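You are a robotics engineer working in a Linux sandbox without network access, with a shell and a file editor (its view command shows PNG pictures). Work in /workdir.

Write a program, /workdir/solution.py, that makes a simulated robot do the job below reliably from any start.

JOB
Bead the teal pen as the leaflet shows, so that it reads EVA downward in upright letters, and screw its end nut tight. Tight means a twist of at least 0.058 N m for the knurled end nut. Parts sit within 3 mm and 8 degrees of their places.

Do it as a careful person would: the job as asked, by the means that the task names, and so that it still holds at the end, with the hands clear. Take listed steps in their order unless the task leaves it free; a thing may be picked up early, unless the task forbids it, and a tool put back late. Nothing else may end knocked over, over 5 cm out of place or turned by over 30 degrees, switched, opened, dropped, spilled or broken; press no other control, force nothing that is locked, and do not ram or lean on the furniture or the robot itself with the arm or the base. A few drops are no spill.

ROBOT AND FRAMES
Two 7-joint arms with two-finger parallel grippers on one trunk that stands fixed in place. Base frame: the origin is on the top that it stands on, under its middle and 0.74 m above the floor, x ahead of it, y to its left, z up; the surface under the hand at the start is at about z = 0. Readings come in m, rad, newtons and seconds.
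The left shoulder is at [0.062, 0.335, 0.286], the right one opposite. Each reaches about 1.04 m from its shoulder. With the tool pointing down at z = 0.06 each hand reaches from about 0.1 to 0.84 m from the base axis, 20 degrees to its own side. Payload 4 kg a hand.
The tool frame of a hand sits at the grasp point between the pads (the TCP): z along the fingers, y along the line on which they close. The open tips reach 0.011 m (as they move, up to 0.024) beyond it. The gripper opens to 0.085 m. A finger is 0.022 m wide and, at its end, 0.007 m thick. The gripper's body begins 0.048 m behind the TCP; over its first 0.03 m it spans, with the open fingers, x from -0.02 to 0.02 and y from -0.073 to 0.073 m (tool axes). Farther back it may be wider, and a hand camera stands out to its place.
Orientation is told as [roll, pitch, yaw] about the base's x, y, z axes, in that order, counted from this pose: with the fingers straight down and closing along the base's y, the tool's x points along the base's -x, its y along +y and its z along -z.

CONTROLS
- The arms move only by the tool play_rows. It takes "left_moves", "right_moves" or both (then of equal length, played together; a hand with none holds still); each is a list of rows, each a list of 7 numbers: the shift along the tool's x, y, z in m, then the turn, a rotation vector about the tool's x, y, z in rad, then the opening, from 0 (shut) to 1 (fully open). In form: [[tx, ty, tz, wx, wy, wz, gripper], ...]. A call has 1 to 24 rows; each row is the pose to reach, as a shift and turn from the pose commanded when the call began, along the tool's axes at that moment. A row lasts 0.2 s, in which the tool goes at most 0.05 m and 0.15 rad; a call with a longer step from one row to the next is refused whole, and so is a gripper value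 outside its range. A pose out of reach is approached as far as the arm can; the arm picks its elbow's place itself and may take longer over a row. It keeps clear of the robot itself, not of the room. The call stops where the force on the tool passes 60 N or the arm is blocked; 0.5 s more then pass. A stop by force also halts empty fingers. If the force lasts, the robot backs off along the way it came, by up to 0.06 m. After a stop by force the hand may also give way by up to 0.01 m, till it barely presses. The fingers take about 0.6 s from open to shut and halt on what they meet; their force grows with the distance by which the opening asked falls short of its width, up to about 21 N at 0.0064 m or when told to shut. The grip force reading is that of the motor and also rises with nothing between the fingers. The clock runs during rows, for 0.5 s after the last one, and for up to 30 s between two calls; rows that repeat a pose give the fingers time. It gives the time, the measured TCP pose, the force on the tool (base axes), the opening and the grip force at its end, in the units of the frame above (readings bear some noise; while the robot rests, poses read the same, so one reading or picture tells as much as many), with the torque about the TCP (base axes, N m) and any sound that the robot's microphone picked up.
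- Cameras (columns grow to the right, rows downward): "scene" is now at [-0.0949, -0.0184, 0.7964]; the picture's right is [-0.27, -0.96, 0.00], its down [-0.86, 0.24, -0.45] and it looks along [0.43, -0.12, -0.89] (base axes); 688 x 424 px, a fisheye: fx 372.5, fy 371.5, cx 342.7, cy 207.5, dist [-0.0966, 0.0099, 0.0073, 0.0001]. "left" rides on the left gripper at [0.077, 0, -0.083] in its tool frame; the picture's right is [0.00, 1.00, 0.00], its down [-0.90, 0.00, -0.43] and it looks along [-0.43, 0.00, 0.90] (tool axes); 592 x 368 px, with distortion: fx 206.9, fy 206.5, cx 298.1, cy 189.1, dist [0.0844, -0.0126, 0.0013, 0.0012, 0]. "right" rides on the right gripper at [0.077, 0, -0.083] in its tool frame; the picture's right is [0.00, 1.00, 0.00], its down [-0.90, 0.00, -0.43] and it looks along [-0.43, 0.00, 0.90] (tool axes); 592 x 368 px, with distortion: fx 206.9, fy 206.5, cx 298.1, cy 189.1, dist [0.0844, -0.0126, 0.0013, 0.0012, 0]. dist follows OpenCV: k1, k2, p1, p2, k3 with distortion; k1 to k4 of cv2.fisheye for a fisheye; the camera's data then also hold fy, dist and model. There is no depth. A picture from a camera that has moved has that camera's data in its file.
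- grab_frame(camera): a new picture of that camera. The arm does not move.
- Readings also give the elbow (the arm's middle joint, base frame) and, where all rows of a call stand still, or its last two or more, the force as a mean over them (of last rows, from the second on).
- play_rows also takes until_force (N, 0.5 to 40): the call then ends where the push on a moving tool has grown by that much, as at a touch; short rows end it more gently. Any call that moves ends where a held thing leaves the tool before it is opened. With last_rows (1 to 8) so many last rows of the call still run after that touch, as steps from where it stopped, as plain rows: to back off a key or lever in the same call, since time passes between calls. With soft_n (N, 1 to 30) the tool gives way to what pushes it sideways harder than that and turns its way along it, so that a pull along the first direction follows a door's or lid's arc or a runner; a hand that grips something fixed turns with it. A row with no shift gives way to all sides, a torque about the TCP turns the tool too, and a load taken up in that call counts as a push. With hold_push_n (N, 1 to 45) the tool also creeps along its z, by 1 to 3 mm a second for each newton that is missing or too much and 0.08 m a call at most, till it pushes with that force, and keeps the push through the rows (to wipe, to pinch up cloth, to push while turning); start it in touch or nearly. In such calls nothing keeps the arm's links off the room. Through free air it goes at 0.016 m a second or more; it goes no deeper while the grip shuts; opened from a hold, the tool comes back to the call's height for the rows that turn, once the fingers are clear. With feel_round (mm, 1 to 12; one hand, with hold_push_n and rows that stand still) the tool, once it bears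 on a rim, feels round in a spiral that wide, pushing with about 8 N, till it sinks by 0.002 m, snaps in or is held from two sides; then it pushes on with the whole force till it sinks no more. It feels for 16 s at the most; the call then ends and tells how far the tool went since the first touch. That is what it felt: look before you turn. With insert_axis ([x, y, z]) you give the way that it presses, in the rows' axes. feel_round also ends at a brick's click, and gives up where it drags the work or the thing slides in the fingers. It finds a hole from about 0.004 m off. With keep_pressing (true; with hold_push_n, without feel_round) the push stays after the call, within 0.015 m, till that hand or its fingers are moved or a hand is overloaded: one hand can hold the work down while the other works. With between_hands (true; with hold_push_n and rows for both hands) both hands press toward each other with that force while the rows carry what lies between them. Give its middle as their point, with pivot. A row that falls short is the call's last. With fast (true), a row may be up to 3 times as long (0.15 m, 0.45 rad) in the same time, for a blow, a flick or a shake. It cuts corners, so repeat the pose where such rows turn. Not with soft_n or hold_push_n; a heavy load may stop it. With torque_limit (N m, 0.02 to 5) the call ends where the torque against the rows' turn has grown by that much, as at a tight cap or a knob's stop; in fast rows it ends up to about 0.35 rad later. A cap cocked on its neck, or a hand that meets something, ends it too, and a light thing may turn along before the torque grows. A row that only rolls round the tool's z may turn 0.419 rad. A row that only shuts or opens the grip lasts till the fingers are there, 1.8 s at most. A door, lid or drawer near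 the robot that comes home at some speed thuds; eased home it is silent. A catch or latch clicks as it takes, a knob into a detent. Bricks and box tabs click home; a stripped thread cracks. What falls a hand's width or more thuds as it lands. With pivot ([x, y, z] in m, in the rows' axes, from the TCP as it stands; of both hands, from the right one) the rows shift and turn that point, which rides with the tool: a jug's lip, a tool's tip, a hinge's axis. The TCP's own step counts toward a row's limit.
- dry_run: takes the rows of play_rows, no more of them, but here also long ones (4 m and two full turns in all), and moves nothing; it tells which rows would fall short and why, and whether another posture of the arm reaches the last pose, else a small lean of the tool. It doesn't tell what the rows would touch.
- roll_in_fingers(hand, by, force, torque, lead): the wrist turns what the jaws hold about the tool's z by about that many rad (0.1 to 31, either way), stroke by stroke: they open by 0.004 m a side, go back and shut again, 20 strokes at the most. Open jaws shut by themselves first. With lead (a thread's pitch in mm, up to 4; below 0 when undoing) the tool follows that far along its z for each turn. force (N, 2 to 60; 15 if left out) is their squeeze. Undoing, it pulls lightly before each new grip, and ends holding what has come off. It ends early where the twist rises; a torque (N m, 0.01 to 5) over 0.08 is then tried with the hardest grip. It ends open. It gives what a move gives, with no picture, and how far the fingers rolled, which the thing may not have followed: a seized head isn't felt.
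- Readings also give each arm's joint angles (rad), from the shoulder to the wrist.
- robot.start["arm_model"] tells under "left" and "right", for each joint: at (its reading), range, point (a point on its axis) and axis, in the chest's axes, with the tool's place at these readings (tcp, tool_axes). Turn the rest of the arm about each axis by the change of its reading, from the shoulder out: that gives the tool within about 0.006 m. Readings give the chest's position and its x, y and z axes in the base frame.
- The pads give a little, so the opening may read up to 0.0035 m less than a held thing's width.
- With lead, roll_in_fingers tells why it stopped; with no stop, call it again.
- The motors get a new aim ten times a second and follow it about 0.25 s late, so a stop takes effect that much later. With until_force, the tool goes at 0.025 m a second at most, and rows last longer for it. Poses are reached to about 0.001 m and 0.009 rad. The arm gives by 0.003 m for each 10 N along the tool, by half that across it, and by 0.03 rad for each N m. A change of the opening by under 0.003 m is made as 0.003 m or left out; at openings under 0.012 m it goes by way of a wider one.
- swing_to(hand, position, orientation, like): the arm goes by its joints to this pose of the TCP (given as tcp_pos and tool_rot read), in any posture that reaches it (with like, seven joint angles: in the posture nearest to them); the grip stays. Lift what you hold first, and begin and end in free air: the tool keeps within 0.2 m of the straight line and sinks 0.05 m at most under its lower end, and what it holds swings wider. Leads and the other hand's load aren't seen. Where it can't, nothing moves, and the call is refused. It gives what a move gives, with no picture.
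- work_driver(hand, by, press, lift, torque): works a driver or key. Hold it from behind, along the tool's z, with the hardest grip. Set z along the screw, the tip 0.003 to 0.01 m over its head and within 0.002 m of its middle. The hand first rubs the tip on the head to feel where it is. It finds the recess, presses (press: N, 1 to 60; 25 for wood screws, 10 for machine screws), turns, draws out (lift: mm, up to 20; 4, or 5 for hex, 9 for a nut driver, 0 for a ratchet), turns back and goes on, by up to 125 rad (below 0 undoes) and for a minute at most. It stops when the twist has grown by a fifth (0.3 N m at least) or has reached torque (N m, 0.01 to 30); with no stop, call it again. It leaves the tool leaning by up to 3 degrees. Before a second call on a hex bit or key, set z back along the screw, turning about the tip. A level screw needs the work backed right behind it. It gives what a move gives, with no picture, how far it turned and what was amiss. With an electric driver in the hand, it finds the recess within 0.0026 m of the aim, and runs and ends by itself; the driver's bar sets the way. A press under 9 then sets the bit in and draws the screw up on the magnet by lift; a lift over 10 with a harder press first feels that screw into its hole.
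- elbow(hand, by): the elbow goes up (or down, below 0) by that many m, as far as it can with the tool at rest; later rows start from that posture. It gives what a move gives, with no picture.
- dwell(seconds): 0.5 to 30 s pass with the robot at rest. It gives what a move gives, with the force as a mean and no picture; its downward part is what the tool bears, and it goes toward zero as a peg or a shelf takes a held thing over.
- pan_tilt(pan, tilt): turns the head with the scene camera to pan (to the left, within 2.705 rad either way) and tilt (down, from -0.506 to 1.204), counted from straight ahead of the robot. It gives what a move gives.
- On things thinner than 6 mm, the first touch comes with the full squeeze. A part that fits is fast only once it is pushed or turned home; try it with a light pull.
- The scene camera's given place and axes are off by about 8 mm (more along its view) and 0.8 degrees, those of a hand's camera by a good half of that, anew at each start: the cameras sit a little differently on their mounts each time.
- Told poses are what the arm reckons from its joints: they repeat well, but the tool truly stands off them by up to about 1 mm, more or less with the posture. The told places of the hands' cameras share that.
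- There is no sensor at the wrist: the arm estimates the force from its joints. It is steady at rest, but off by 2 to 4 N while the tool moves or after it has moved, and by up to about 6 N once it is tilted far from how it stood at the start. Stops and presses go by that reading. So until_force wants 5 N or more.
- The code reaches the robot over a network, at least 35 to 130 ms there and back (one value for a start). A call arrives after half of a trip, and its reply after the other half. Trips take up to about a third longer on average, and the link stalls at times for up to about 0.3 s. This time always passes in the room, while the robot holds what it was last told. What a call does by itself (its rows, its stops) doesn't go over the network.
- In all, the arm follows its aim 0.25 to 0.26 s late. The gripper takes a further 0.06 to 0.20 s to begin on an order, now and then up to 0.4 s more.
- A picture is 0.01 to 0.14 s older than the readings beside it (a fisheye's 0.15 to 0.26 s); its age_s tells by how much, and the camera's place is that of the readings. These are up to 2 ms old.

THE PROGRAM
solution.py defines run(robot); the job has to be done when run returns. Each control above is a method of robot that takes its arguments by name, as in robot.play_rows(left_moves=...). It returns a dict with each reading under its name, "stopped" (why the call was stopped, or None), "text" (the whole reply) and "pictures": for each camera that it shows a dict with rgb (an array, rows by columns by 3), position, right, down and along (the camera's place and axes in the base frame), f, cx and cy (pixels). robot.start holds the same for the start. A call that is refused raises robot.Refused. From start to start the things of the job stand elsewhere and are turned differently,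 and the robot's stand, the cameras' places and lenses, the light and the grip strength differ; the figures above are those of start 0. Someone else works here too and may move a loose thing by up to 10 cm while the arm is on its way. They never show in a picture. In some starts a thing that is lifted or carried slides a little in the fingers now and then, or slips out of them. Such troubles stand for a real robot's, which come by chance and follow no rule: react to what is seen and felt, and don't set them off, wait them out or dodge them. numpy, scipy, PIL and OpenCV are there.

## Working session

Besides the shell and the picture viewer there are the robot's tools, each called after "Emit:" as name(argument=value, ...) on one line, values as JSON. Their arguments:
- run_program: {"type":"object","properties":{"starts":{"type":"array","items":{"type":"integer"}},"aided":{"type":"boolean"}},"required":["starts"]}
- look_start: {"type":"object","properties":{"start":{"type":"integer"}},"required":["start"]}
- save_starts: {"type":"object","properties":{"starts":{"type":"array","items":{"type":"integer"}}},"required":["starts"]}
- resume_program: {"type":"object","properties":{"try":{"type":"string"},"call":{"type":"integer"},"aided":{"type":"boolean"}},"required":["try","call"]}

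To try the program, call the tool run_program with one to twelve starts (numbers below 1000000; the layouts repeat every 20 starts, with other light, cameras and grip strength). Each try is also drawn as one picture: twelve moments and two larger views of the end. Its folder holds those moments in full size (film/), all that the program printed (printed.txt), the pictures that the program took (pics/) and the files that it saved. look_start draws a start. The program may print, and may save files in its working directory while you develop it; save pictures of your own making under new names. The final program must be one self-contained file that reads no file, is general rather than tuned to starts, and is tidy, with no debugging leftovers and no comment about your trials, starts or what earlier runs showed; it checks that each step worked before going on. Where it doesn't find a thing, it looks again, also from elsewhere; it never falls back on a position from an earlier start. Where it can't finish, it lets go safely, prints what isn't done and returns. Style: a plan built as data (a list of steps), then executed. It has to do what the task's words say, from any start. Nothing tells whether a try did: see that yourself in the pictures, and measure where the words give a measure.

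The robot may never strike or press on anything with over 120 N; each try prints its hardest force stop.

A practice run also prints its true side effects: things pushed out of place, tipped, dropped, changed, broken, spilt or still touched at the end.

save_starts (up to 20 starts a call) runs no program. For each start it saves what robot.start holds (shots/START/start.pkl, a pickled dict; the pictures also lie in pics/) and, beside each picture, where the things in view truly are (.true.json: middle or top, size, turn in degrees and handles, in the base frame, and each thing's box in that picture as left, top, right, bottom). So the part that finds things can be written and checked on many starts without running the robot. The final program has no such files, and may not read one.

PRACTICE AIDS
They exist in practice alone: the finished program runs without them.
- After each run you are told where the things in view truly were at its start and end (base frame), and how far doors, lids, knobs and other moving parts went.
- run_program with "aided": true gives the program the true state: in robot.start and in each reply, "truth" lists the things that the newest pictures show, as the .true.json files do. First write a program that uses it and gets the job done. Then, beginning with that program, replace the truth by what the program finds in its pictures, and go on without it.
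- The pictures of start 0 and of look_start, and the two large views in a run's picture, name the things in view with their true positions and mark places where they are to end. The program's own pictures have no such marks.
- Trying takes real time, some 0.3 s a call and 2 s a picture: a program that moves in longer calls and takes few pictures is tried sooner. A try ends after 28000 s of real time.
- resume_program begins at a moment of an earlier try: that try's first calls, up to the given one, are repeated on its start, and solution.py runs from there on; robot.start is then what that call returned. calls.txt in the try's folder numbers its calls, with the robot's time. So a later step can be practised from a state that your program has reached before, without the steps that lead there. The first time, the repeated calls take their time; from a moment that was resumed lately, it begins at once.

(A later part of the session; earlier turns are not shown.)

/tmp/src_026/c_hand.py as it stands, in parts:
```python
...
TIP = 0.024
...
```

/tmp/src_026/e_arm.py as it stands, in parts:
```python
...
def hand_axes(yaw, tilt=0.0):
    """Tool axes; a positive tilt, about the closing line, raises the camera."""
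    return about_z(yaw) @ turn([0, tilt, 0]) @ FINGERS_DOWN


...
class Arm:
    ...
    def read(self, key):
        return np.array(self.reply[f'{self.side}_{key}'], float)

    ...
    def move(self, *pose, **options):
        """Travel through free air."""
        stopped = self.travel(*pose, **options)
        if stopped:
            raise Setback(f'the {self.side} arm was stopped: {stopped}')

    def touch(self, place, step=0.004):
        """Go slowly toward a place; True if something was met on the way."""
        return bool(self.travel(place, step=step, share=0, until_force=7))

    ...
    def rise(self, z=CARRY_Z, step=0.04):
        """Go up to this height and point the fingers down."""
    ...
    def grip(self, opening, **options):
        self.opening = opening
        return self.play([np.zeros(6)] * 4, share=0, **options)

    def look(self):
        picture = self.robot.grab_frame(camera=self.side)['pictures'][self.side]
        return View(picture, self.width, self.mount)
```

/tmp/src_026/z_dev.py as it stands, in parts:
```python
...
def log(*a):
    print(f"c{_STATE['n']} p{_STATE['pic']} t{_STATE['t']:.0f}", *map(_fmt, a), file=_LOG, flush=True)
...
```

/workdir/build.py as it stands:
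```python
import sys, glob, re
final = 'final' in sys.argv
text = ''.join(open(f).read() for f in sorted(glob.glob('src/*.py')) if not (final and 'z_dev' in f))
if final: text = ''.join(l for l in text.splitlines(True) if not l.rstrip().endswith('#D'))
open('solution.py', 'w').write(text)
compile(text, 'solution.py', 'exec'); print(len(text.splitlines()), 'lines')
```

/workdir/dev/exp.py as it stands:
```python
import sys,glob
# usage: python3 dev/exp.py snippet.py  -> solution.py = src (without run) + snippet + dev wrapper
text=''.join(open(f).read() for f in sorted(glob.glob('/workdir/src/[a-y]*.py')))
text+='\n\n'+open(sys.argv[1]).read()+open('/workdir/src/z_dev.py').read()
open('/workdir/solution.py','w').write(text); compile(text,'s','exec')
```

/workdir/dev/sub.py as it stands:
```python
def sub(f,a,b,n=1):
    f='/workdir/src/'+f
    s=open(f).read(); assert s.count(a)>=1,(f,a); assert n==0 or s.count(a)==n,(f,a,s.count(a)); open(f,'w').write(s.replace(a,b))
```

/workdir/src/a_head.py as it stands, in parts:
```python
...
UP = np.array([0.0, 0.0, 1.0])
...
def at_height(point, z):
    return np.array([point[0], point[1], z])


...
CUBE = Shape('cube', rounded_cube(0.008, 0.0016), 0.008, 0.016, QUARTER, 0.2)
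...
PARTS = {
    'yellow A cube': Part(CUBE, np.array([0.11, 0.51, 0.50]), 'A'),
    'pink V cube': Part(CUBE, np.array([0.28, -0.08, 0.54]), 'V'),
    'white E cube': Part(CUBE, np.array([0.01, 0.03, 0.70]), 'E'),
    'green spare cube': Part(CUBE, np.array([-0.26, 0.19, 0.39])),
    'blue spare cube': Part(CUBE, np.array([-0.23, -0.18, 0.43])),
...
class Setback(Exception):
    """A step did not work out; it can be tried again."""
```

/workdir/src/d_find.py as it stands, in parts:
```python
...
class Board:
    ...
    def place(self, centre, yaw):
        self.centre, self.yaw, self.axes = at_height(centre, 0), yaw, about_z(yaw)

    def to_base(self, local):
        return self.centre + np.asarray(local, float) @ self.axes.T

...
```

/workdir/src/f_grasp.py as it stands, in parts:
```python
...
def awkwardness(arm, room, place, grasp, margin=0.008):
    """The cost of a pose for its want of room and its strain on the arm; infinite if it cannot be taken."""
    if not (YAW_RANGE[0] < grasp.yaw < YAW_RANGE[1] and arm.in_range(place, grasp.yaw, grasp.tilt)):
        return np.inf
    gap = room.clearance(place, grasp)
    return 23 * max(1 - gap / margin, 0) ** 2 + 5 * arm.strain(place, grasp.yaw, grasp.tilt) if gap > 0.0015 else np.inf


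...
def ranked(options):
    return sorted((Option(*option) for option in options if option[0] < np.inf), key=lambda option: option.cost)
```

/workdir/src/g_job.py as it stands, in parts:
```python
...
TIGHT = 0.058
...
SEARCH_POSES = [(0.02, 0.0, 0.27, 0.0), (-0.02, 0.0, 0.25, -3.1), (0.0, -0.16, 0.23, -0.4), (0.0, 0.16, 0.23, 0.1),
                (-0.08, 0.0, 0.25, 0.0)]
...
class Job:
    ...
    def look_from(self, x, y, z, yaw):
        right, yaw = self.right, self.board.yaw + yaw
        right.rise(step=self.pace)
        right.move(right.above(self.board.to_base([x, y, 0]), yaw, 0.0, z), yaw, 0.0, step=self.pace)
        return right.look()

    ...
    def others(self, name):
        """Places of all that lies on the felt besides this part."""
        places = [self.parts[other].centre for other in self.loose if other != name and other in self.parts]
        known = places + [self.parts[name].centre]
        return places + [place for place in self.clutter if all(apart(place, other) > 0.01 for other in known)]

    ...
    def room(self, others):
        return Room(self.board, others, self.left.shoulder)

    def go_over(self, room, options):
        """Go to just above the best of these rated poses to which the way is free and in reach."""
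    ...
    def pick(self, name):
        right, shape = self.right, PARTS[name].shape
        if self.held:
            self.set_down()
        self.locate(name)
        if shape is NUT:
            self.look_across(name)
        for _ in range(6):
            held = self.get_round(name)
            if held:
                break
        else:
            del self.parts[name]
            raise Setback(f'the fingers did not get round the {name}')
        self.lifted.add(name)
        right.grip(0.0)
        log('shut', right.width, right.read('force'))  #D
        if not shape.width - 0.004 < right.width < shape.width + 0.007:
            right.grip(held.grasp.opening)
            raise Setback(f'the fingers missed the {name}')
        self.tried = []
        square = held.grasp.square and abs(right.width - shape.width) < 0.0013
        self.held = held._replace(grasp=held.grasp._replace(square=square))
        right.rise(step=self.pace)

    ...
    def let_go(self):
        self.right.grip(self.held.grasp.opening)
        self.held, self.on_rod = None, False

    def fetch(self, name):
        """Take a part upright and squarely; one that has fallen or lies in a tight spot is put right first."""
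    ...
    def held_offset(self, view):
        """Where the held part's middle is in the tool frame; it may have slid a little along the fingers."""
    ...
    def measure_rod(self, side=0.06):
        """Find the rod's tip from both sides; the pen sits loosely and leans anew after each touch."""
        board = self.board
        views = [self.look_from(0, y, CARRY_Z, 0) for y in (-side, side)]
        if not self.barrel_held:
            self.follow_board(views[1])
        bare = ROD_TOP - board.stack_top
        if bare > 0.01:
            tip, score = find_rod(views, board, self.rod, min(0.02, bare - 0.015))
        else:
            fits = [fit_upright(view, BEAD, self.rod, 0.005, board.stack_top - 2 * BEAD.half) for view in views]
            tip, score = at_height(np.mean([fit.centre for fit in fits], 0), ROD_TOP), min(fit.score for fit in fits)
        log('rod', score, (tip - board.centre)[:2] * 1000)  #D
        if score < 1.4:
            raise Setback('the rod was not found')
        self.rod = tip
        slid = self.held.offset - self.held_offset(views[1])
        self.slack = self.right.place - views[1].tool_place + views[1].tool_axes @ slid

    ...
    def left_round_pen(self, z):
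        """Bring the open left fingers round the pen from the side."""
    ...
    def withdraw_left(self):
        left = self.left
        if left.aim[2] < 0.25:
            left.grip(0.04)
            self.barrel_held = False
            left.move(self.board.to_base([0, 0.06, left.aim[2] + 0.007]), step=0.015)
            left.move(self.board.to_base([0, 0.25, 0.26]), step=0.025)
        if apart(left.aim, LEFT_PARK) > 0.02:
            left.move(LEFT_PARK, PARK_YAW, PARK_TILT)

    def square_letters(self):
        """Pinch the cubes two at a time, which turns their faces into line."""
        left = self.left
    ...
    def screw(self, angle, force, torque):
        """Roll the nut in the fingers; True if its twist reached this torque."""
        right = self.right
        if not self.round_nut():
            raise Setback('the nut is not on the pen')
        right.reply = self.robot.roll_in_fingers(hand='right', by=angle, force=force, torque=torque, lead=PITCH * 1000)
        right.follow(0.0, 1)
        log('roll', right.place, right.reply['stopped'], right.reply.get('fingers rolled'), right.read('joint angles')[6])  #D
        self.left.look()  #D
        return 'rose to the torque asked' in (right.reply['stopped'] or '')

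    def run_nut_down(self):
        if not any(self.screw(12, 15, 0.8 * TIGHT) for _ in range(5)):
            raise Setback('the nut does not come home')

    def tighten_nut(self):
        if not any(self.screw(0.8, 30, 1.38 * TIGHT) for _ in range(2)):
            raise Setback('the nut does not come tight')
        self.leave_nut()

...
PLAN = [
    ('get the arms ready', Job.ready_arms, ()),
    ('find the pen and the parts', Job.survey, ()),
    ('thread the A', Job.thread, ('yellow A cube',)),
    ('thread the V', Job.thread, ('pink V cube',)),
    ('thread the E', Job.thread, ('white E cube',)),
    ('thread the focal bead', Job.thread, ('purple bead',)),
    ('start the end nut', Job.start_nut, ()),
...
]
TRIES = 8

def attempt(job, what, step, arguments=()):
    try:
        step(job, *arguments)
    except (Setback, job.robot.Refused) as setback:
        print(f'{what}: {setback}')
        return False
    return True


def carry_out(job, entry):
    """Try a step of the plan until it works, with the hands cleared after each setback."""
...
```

```bash
cd /workdir; cat > /tmp/e4.py <<'EOF'
exec(open('/workdir/dev/sub.py').read())
sub('g_job.py', "min(0.02, bare - 0.015))", "min(0.025, bare - 0.002))")
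sub('g_job.py', '''        if score < 1.4:
            raise Setback('the rod was not found')''', '''        if score < 1.2:
            raise Setback('the rod was not found')''')
sub('g_job.py', '''            raise Setback('the nut is not on the pen')
        right.reply =''', '''            raise Setback('the nut is not on the pen')
        # The hand creeps down from stroke to stroke; its fingertips must stay clear of the focal bead.
        lowest = self.board.stack_top + TIP + 0.005
        if right.place[2] < lowest - 0.0005:
            right.move(at_height(right.aim, lowest), share=0)
        right.reply =''')
sub('g_job.py', "self.screw(12, 15, 0.8 * TIGHT) for _ in range(5)", "self.screw(8, 15, 0.8 * TIGHT) for _ in range(7)")
sub('g_job.py', "self.screw(0.8, 30, 1.38 * TIGHT) for _ in range(2)", "self.screw(0.8, 30, 1.38 * TIGHT) for _ in range(8)")
sub('g_job.py', '''            left.grip(0.04)
            self.barrel_held = False
            self.left_round_pen(z)
            left.grip(0.0, soft_n=3)
            log('square', left.width, left.place - self.board.centre, left.read('force'))  #D
            left.look()  #D
            if abs(left.width - CUBE.width) > 0.001:
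                raise Setback('the cubes did not turn into line')
''', '''            for _ in range(6):
                left.grip(0.04)
                self.barrel_held = False
                self.left_round_pen(z)
                left.grip(0.0, soft_n=3)
                log('square', left.width, left.place - self.board.centre, left.read('force'))  #D
                if abs(left.width - CUBE.width) < 0.001:
                    break
            else:
                raise Setback('the cubes did not turn into line')
''')
sub('g_job.py', "TRIES = 8", "TRIES = 15")
sub('g_job.py', "except (Setback, job.robot.Refused) as setback:", "except (Setback, job.robot.Refused, ValueError, cv2.error) as setback:")
EOF
python3 /tmp/e4.py; python3 build.py; grep -h " roll \| free \| turn " runs/026_start9[2-5]/log.txt | cut -c1-150
```

```text
1561 lines
c223 p58 t334 turn [0.3654 0.0284 0.1939] [-0.40 -0.20 5.00] -0.112 None
c224 p58 t338 turn [0.3656 0.0284 0.1934] [0.40 0.00 5.30] -2.234 None
c228 p58 t345 free [0.0006 -0.0004 0.0016]
c229 p58 t395 roll [0.3643 0.0281 0.1945] None 12.01 -2.405
c231 p59 t453 roll [0.3642 0.028 0.1929] None 12.01 -1.836
c233 p60 t506 roll [0.3648 0.0281 0.1914] the twist at the wrist rose to the torque asked for 8.081 -1.124
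c235 p61 t518 roll [0.3653 0.0281 0.1914] the twist at the wrist rose to the torque asked for 0.279 -1.466
c391 p98 t508 turn [0.3664 -0.0708 0.1953] [-0.60 -1.00 4.80] -0.093 None
c392 p98 t512 turn [0.3674 -0.0703 0.1955] [-3.20 -2.40 8.20] -2.272 None
c396 p98 t520 free [0.0003 -0.0002 0.0016]
c397 p98 t567 roll [0.3657 -0.0713 0.1947] None 12.01 -2.496
c399 p99 t627 roll [0.3668 -0.0716 0.1936] None 12.01 -1.602
c401 p100 t679 roll [0.3674 -0.0721 0.1918] the twist at the wrist rose to the torque asked for 8.43 -1.004
c403 p101 t692 roll [0.3673 -0.0719 0.1916] the twist at the wrist rose to the torque asked for 0.279 -1.319
c665 p156 t915 turn [0.3648 -0.0206 0.1971] [-1.00 -3.10 4.20] -0.19 None
c666 p156 t920 turn [0.3646 -0.021 0.1963] [-2.20 -0.70 4.10] -2.33 None
c670 p156 t927 free [-0.0013 -0.0002 0.0016]
c671 p156 t979 roll [0.365 -0.0205 0.1967] None 12.01 -2.197
c673 p157 t1038 roll [0.3655 -0.0198 0.1952] None 12.01 -1.702
c675 p158 t1090 roll [0.365 -0.0197 0.1948] the twist at the wrist rose to the torque asked for 8.255 -1.021
c677 p159 t1105 roll [0.3651 -0.0197 0.1947] the twist at the wrist rose to the torque asked for 0.506 -1.288
c200 p51 t263 turn [0.3636 0.0781 0.1961] [-1.20 -4.80 6.10] -0.106 None
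c201 p51 t268 turn [0.3641 0.0791 0.1955] [1.60 -1.00 2.90] -2.222 None
c205 p51 t276 free [0.0008 -0.0002 0.0025]
c206 p51 t325 roll [0.3631 0.0778 0.1961] None 12.01 -2.496
c208 p52 t380 roll [0.3642 0.0783 0.1946] None 12.01 -2.014
c210 p53 t430 roll [0.3646 0.0788 0.1929] the twist at the wrist rose to the torque asked for 8.186 -0.344
c212 p54 t443 roll [0.3646 0.0787 0.1928] the twist at the wrist rose to the torque asked for 0.279 -0.679
```

```bash
cd /workdir; python3 - <<'EOF'
exec(open('/workdir/dev/sub.py').read())
sub('g_job.py', "lowest = self.board.stack_top + TIP + 0.005", "lowest = self.board.stack_top + TIP + 0.004")
EOF
cat > /tmp/lay4.py <<'EOF'
exec_src=None
def put(job,name,spot):
    r=job.right; shape=PARTS[name].shape
    job.fetch(name); room=job.room(job.others(name)); held=job.held
    opts=[]
    for yaw,tilt,up in product(np.arange(-4.5,0.1,0.15),(0,0.2,-0.2,0.35),(0,0.01,0.02,0.04,0.06)):
        g=held.grasp._replace(yaw=yaw,tilt=tilt,opening=round(shape.width+0.008,3)); place=spot+up*UP-hand_axes(yaw,tilt)@held.offset
        opts.append((awkwardness(r,room,place,g,0.004)+abs(tilt)*3+up*100,place,g))
    place,g=job.go_over(room,ranked(opts)); r.touch(place); job.held=held._replace(grasp=g); job.let_go(); r.rise()
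    log('PUT',place,np.array(g))
def run(robot):
    job=Job(robot)
    for e in PLAN[:2]: carry_out(job,e)
    rng=np.random.default_rng(int(abs(job.board.centre[0])*1e7))
    b=job.board
    spots={'purple bead':b.to_base([-0.151-rng.uniform(0.014,0.06),rng.uniform(-0.2,0.1),0.011]),
           'end nut':b.to_base([-0.151-rng.uniform(0.014,0.04),rng.uniform(-0.28,-0.22)-b.centre[1],0.0095])}
    for name in spots:
        for _ in range(2):
            if attempt(job,'put',put,(name,spots[name])): break
            attempt(job,'clear',Job.clear_hands)
    job.lifted=set()
    for name in spots:
        log('STAND',name)
        for _ in range(3):
            ok=attempt(job,'fetch',Job.fetch,(name,))
            if ok: job.held_offset(job.right.look())
            attempt(job,'clear',Job.clear_hands)
            if ok: break
    job.look_from(*SEARCH_POSES[0])
EOF
python3 dev/exp.py /tmp/lay4.py
```

```text
(no output)
```

Emit:
run_program(starts=[100,101,102,103], aided=true)

```text
start 100: the program ran to its end; ended at 296 s after 188 calls; force stops 0; side effects: none; picture: runs/027_start100/film.png
truly, at the start (base frame, m): yellow letter cube middle [0.416, -0.077, 0.02], turned -18.0 degrees; pink letter cube middle [0.4, -0.038, 0.02], turned -103.0 degrees; white letter cube middle [0.395, 0.018, 0.02], turned -103.0 degrees; purple focal bead middle [0.19, -0.165, 0.021], turned -72.0 degrees; knurled end nut middle [0.204, 0.049, 0.02], turned -2.0 degrees; green letter cube middle [0.355, 0.06, 0.02], turned -82.0 degrees; leaflet middle [0.582, -0.064, 0.133], turned -91.0 degrees; teal pen middle [0.315, -0.07, 0.094], turned -90.0 degrees; blue letter cube middle [0.365, -0.28, 0.02], turned -104.0 degrees; grey project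 board middle [0.315, -0.07, 0.027], turned -90.0 degrees
truly, at the end (base frame, m): yellow letter cube middle [0.416, -0.077, 0.02], turned -18.0 degrees; pink letter cube middle [0.4, -0.038, 0.02], turned -103.0 degrees; white letter cube middle [0.395, 0.018, 0.02], turned -103.0 degrees; purple focal bead middle [0.255, 0.14, 0.021], turned 151.0 degrees; knurled end nut middle [0.285, 0.081, 0.02], turned -2.0 degrees; teal pen middle [0.315, -0.07, 0.094], turned -90.0 degrees; grey project board middle [0.315, -0.07, 0.027], turned -90.0 degrees; green letter cube middle [0.355, 0.06, 0.02], turned -82.0 degrees; leaflet middle [0.582, -0.064, 0.133], turned -91.0 degrees; blue letter cube middle [0.365, -0.28, 0.02], turned -104.0 degrees
put: there is no room for the hand
put: there is no room for the hand

start 101: the program ran to its end; ended at 354 s after 228 calls; force stops 0; side effects: none; picture: runs/027_start101/film.png
truly, at the start (base frame, m): yellow letter cube middle [0.387, 0.105, 0.02], turned -149.0 degrees; pink letter cube middle [0.359, -0.136, 0.02], turned 61.0 degrees; white letter cube middle [0.285, -0.014, 0.02], turned -94.0 degrees; purple focal bead middle [0.256, 0.11, 0.021], turned 69.0 degrees; teal pen middle [0.315, -0.07, 0.094], turned -90.0 degrees; leaflet middle [0.583, -0.06, 0.133], turned -92.0 degrees; blue letter cube middle [0.365, -0.28, 0.02], turned -104.0 degrees; green letter cube middle [0.355, 0.06, 0.02], turned -82.0 degrees; grey project board middle [0.315, -0.07, 0.027], turned -90.0 degrees; second window handle middle [0.728, 0.407, 0.637], turned to 0.0 degrees (shut 0.0, open 90.0)
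truly, at the end (base frame, m): yellow letter cube middle [0.387, 0.105, 0.02], turned -149.0 degrees; pink letter cube middle [0.359, -0.136, 0.02], turned 61.0 degrees; white letter cube middle [0.269, 0.065, 0.02], turned -101.0 degrees; purple focal bead middle [0.312, 0.171, 0.021], turned 90.0 degrees; knurled end nut middle [0.251, 0.14, 0.02], turned 76.0 degrees; teal pen middle [0.315, -0.07, 0.094], turned -90.0 degrees; grey project board middle [0.315, -0.07, 0.027], turned -90.0 degrees; green letter cube middle [0.355, 0.06, 0.02], turned -82.0 degrees; leaflet middle [0.583, -0.06, 0.133], turned -92.0 degrees; blue letter cube middle [0.365, -0.28, 0.02], turned -104.0 degrees
truly, parts that move: second window handle turns from 0 (shut) to 90 (open) degrees: 0 at the start, 0 to 0 on the way, 0 at the end
put: there is no room for the hand
put: there is no room for the hand
put: the right arm was stopped: the held thing left the tool
put: the right arm was stopped: the held thing left the tool
fetch: the right arm was stopped: the held thing left the tool
fetch: the right arm was stopped: the held thing left the tool

start 102: the program ran to its end; ended at 238 s after 143 calls; force stops 0; side effects: none; picture: runs/027_start102/film.png
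truly, at the start (base frame, m): yellow letter cube middle [0.412, 0.056, 0.02], turned 175.0 degrees; pink letter cube middle [0.321, 0.081, 0.02], turned 123.0 degrees; white letter cube middle [0.446, -0.127, 0.02], turned -96.0 degrees; purple focal bead middle [0.291, 0.213, 0.021], turned 58.0 degrees; knurled end nut middle [0.23, -0.038, 0.02], turned -41.0 degrees; blue letter cube middle [0.415, -0.13, 0.02], turned -104.0 degrees; teal pen middle [0.365, 0.08, 0.094], turned -90.0 degrees; green letter cube middle [0.405, 0.21, 0.02], turned -82.0 degrees; leaflet middle [0.633, 0.098, 0.133], turned -90.0 degrees; grey project board middle [0.365, 0.08, 0.027], turned -90.0 degrees
truly, at the end (base frame, m): yellow letter cube middle [0.412, 0.056, 0.02], turned 175.0 degrees; pink letter cube middle [0.321, 0.081, 0.02], turned 123.0 degrees; white letter cube middle [0.446, -0.127, 0.02], turned -96.0 degrees; purple focal bead middle [0.426, -0.04, 0.021], turned -68.0 degrees; knurled end nut middle [0.335, -0.13, 0.02], turned -48.0 degrees; teal pen middle [0.365, 0.08, 0.094], turned -90.0 degrees; grey project board middle [0.365, 0.08, 0.027], turned -90.0 degrees; green letter cube middle [0.405, 0.21, 0.02], turned -82.0 degrees; leaflet middle [0.633, 0.098, 0.133], turned -90.0 degrees; blue letter cube middle [0.415, -0.13, 0.02], turned -104.0 degrees
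put: there is no room for the hand
put: there is no room for the hand

start 103: the program ran to its end; ended at 215 s after 134 calls; force stops 0; side effects: none; picture: runs/027_start103/film.png
truly, at the start (base frame, m): yellow letter cube middle [0.278, 0.183, 0.02], turned -127.0 degrees; pink letter cube middle [0.407, 0.034, 0.02], turned 52.0 degrees; white letter cube middle [0.42, -0.071, 0.02], turned 169.0 degrees; purple focal bead middle [0.244, 0.121, 0.021], turned 89.0 degrees; knurled end nut middle [0.207, -0.039, 0.02], turned 81.0 degrees; green letter cube middle [0.355, 0.16, 0.02], turned -82.0 degrees; teal pen middle [0.315, 0.03, 0.094], turned -90.0 degrees; leaflet middle [0.573, 0.03, 0.133], turned -90.0 degrees; grey project board middle [0.315, 0.03, 0.027], turned -90.0 degrees; blue letter cube middle [0.365, -0.18, 0.02], turned -104.0 degrees
truly, at the end (base frame, m): yellow letter cube middle [0.278, 0.183, 0.02], turned -127.0 degrees; pink letter cube middle [0.407, 0.034, 0.02], turned 52.0 degrees; white letter cube middle [0.42, -0.071, 0.02], turned 169.0 degrees; purple focal bead middle [0.255, 0.149, 0.021], turned 158.0 degrees; knurled end nut middle [0.314, 0.149, 0.02], turned 89.0 degrees; teal pen middle [0.315, 0.03, 0.094], turned -90.0 degrees; grey project board middle [0.315, 0.03, 0.027], turned -90.0 degrees; green letter cube middle [0.355, 0.16, 0.02], turned -82.0 degrees; leaflet middle [0.573, 0.03, 0.133], turned -90.0 degrees; blue letter cube middle [0.365, -0.18, 0.02], turned -104.0 degrees
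put: there is no room for the hand
put: the right arm was stopped: the held thing left the tool
clear: the right arm was stopped: the held thing left the tool
```

```bash
cd /workdir; for s in 100 101 102 103; do echo == $s; grep "PUT\|STAND\|>>>\|astray\|grasp\|dry\|shut" runs/027_start$s/log.txt | cut -c1-170 | head -32; done
```

```text
== 100
c20 p5 t50 grasp purple bead [-1.83 -0.40 0.00 0.04 0.00 0.00] [0.1896 -0.1637 0.021]
c25 p7 t55 shut 0.0205 [-2.10 -0.80 2.50]
c41 p8 t81 grasp purple bead [-0.52 0.00 0.00 0.04 1.00 0.00] [0.2827 0.0511 0.021]
c46 p10 t85 shut 0.0201 [-1.90 0.20 3.30]
c55 p10 t102 PUT [0.1461 -0.0106 0.0282] [-3.00 -0.20 0.00 0.03 1.00 0.00]
c66 p12 t120 grasp end nut [-0.52 0.00 0.00 0.03 1.00 0.00] [0.2033 0.0499 0.0195]
c71 p14 t124 shut 0.0136 [-1.70 0.20 2.60]
c72 p14 t127 >>> put: there is no room for the hand
c89 p16 t152 grasp end nut [-0.52 0.00 0.00 0.03 1.00 0.00] [0.2539 0.1417 0.0195]
c94 p18 t156 shut 0.0139 [-0.80 2.40 3.10]
c95 p18 t159 >>> put: there is no room for the hand
c102 p18 t169 STAND purple bead
c122 p27 t200 astray 5 [(2.47, [0.138, -0.011, 0.009]), (2.35, [0.138, -0.01, 0.009])]
c127 p27 t212 grasp purple bead [-0 0.6 0 0.038 0 0] [0.1379 -0.0107 0.009]
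c132 p29 t217 shut 0.0201 [-2.60 -1.40 0.90]
c148 p30 t242 grasp purple bead [-0.52 0.00 0.00 0.04 1.00 0.00] [0.2528 0.0516 0.021]
c153 p32 t246 shut 0.0201 [-1.50 -0.60 0.60]
c162 p33 t260 STAND end nut
c172 p35 t275 grasp end nut [-0.52 0.00 0.00 0.03 1.00 0.00] [0.3439 0.142 0.0195]
c177 p37 t280 shut 0.0136 [-1.40 -0.60 1.50]
== 101
c19 p5 t52 grasp purple bead [-0.52 0.00 0.00 0.04 1.00 0.00] [0.2558 0.1103 0.021]
c24 p7 t57 shut 0.0204 [0.40 1.60 1.90]
c25 p7 t60 >>> put: there is no room for the hand
c37 p8 t78 grasp purple bead [-0.52 0.00 0.00 0.04 1.00 0.00] [0.312 0.1702 0.021]
c42 p10 t83 shut 0.0204 [-0.90 1.70 1.80]
c43 p10 t86 >>> put: there is no room for the hand
c60 p12 t111 grasp end nut [-0.52 0.00 0.00 0.03 1.00 0.00] [0.2129 0.0417 0.0195]
c65 p14 t116 shut 0.0141 [-0.80 1.30 1.80]
c66 p14 t118 >>> put: the right arm was stopped: the held thing left the tool
c79 p16 t136 grasp end nut [-3.02 -0.56 -0.00 0.03 0.00 1.31] [0.2311 0.0276 0.0189]
c84 p18 t141 shut 0.0141 [-0.30 -1.20 2.60]
c86 p18 t144 >>> put: the right arm was stopped: the held thing left the tool
c88 p18 t148 STAND purple bead
c94 p19 t159 grasp purple bead [-0.52 0.00 0.00 0.04 1.00 0.00] [0.2518 0.1402 0.021]
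c99 p21 t164 shut 0.0201 [-0.60 0.70 0.60]
c108 p22 t178 STAND end nut
c119 p24 t192 grasp end nut [-1.99 -0.20 0.01 0.04 0.00 0.00] [0.3093 0.006 0.0189]
c129 p26 t203 grasp end nut [-1.76 -0.20 0.01 0.03 0.00 0.00] [0.3092 0.0089 0.0189]
c134 p28 t208 shut 0.0135 [-0.30 0.10 1.10]
c135 p28 t209 >>> fetch: the right arm was stopped: the held thing left the tool
c144 p29 t224 grasp end nut [-1.58 -0.56 -0.00 0.03 0.00 1.31] [0.3059 0.0031 0.0195]
c149 p31 t230 shut 0.0135 [-2.60 -0.70 0.20]
c150 p31 t233 >>> fetch: the right arm was stopped: the held thing left the tool
c158 p32 t247 grasp end nut [-1.63 -0.56 -0.00 0.03 0.00 1.31] [0.306 0.008 0.0195]
c163 p34 t252 shut 0.0135 [-2.40 -0.80 -0.20]
c185 p36 t288 grasp end nut [-3.82 -0.56 -0.00 0.03 0.00 1.31] [0.2547 0.1374 0.0189]
c190 p38 t293 shut 0.0135 [-0.50 -0.50 2.20]
c212 p40 t331 grasp end nut [-0.52 0.00 0.00 0.03 1.00 0.00] [0.3145 0.1097 0.0195]
c217 p42 t336 shut 0.0135 [0.20 1.70 2.90]
== 102
c20 p5 t47 grasp purple bead [-0.52 0.00 0.00 0.04 1.00 0.00] [0.2921 0.2125 0.021]
c25 p7 t52 shut 0.02 [0.50 0.10 1.10]
c34 p7 t70 PUT [0.1878 0.0703 0.0276] [-2.70 -0.20 0.00 0.03 1.00 0.00]
c44 p9 t86 grasp end nut [-0.52 0.00 0.00 0.03 1.00 0.00] [0.2311 -0.0383 0.0195]
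c49 p11 t92 shut 0.0136 [-0.10 -0.70 0.70]
c50 p11 t94 >>> put: there is no room for the hand
c67 p13 t121 grasp end nut [-0.52 0.00 0.00 0.03 1.00 0.00] [0.4266 -0.0412 0.0195]
c72 p15 t126 shut 0.0136 [-0.30 -0.80 -0.60]
c73 p15 t129 >>> put: there is no room for the hand
c80 p15 t141 STAND purple bead
c100 p24 t172 astray 2 [(2.47, [0.185, 0.067, 0.009]), (2.53, [0.184, 0.068, 0.009])]
c103 p24 t181 grasp purple bead [-0.26 0.00 0.00 0.04 1.00 0.00] [0.1844 0.0678 0.009]
c108 p26 t186 shut 0.0205 [0.50 -0.70 0.50]
c117 p27 t203 STAND end nut
c127 p29 t217 grasp end nut [-0.52 0.00 0.00 0.03 1.00 0.00] [0.336 -0.0395 0.0195]
c132 p31 t222 shut 0.0136 [1.10 0.90 1.10]
== 103
c19 p5 t51 grasp purple bead [-0.52 0.00 0.00 0.04 1.00 0.00] [0.2445 0.1202 0.021]
c24 p7 t56 shut 0.0196 [-1.10 2.90 -0.20]
c33 p7 t71 PUT [0.1496 0.0648 0.0275] [0.00 0.35 0.00 0.03 1.00 0.00]
c43 p9 t84 grasp end nut [-0.52 0.00 0.00 0.03 1.00 0.00] [0.2069 -0.04 0.0195]
c48 p11 t89 shut 0.0137 [-1.70 2.50 1.00]
c49 p11 t92 >>> put: there is no room for the hand
c66 p13 t116 grasp end nut [-0.52 0.00 0.00 0.03 1.00 0.00] [0.345 -0.0917 0.0195]
c71 p15 t121 shut 0.0137 [-1.00 2.10 -0.10]
c72 p15 t123 >>> put: the right arm was stopped: the held thing left the tool
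c74 p15 t126 STAND purple bead
c94 p24 t155 astray 4 [(2.53, [0.14, 0.064, 0.009]), (2.51, [0.14, 0.063, 0.009]), (2.48, [0.14, 0.064, 0.009])]
c97 p24 t163 grasp purple bead [-3.14 0.00 0.00 0.04 1.00 0.00] [0.1396 0.064 0.009]
c102 p26 t168 shut 0.0196 [-1.40 2.00 1.10]
c111 p27 t182 STAND end nut
c121 p29 t198 grasp end nut [-0.52 0.00 0.00 0.03 1.00 0.00] [0.3469 -0.0909 0.0195]
c126 p31 t203 shut 0.0137 [-1.20 3.10 0.90]
c131 p32 t211 >>> clear: the right arm was stopped: the held thing left the tool
```

```bash
cd /workdir; python3 build.py; cp -r src /tmp/src_028; df -h /workdir | tail -1
```

```text
1561 lines
/dev/vda        252G  6.5G   75G   8% /
```

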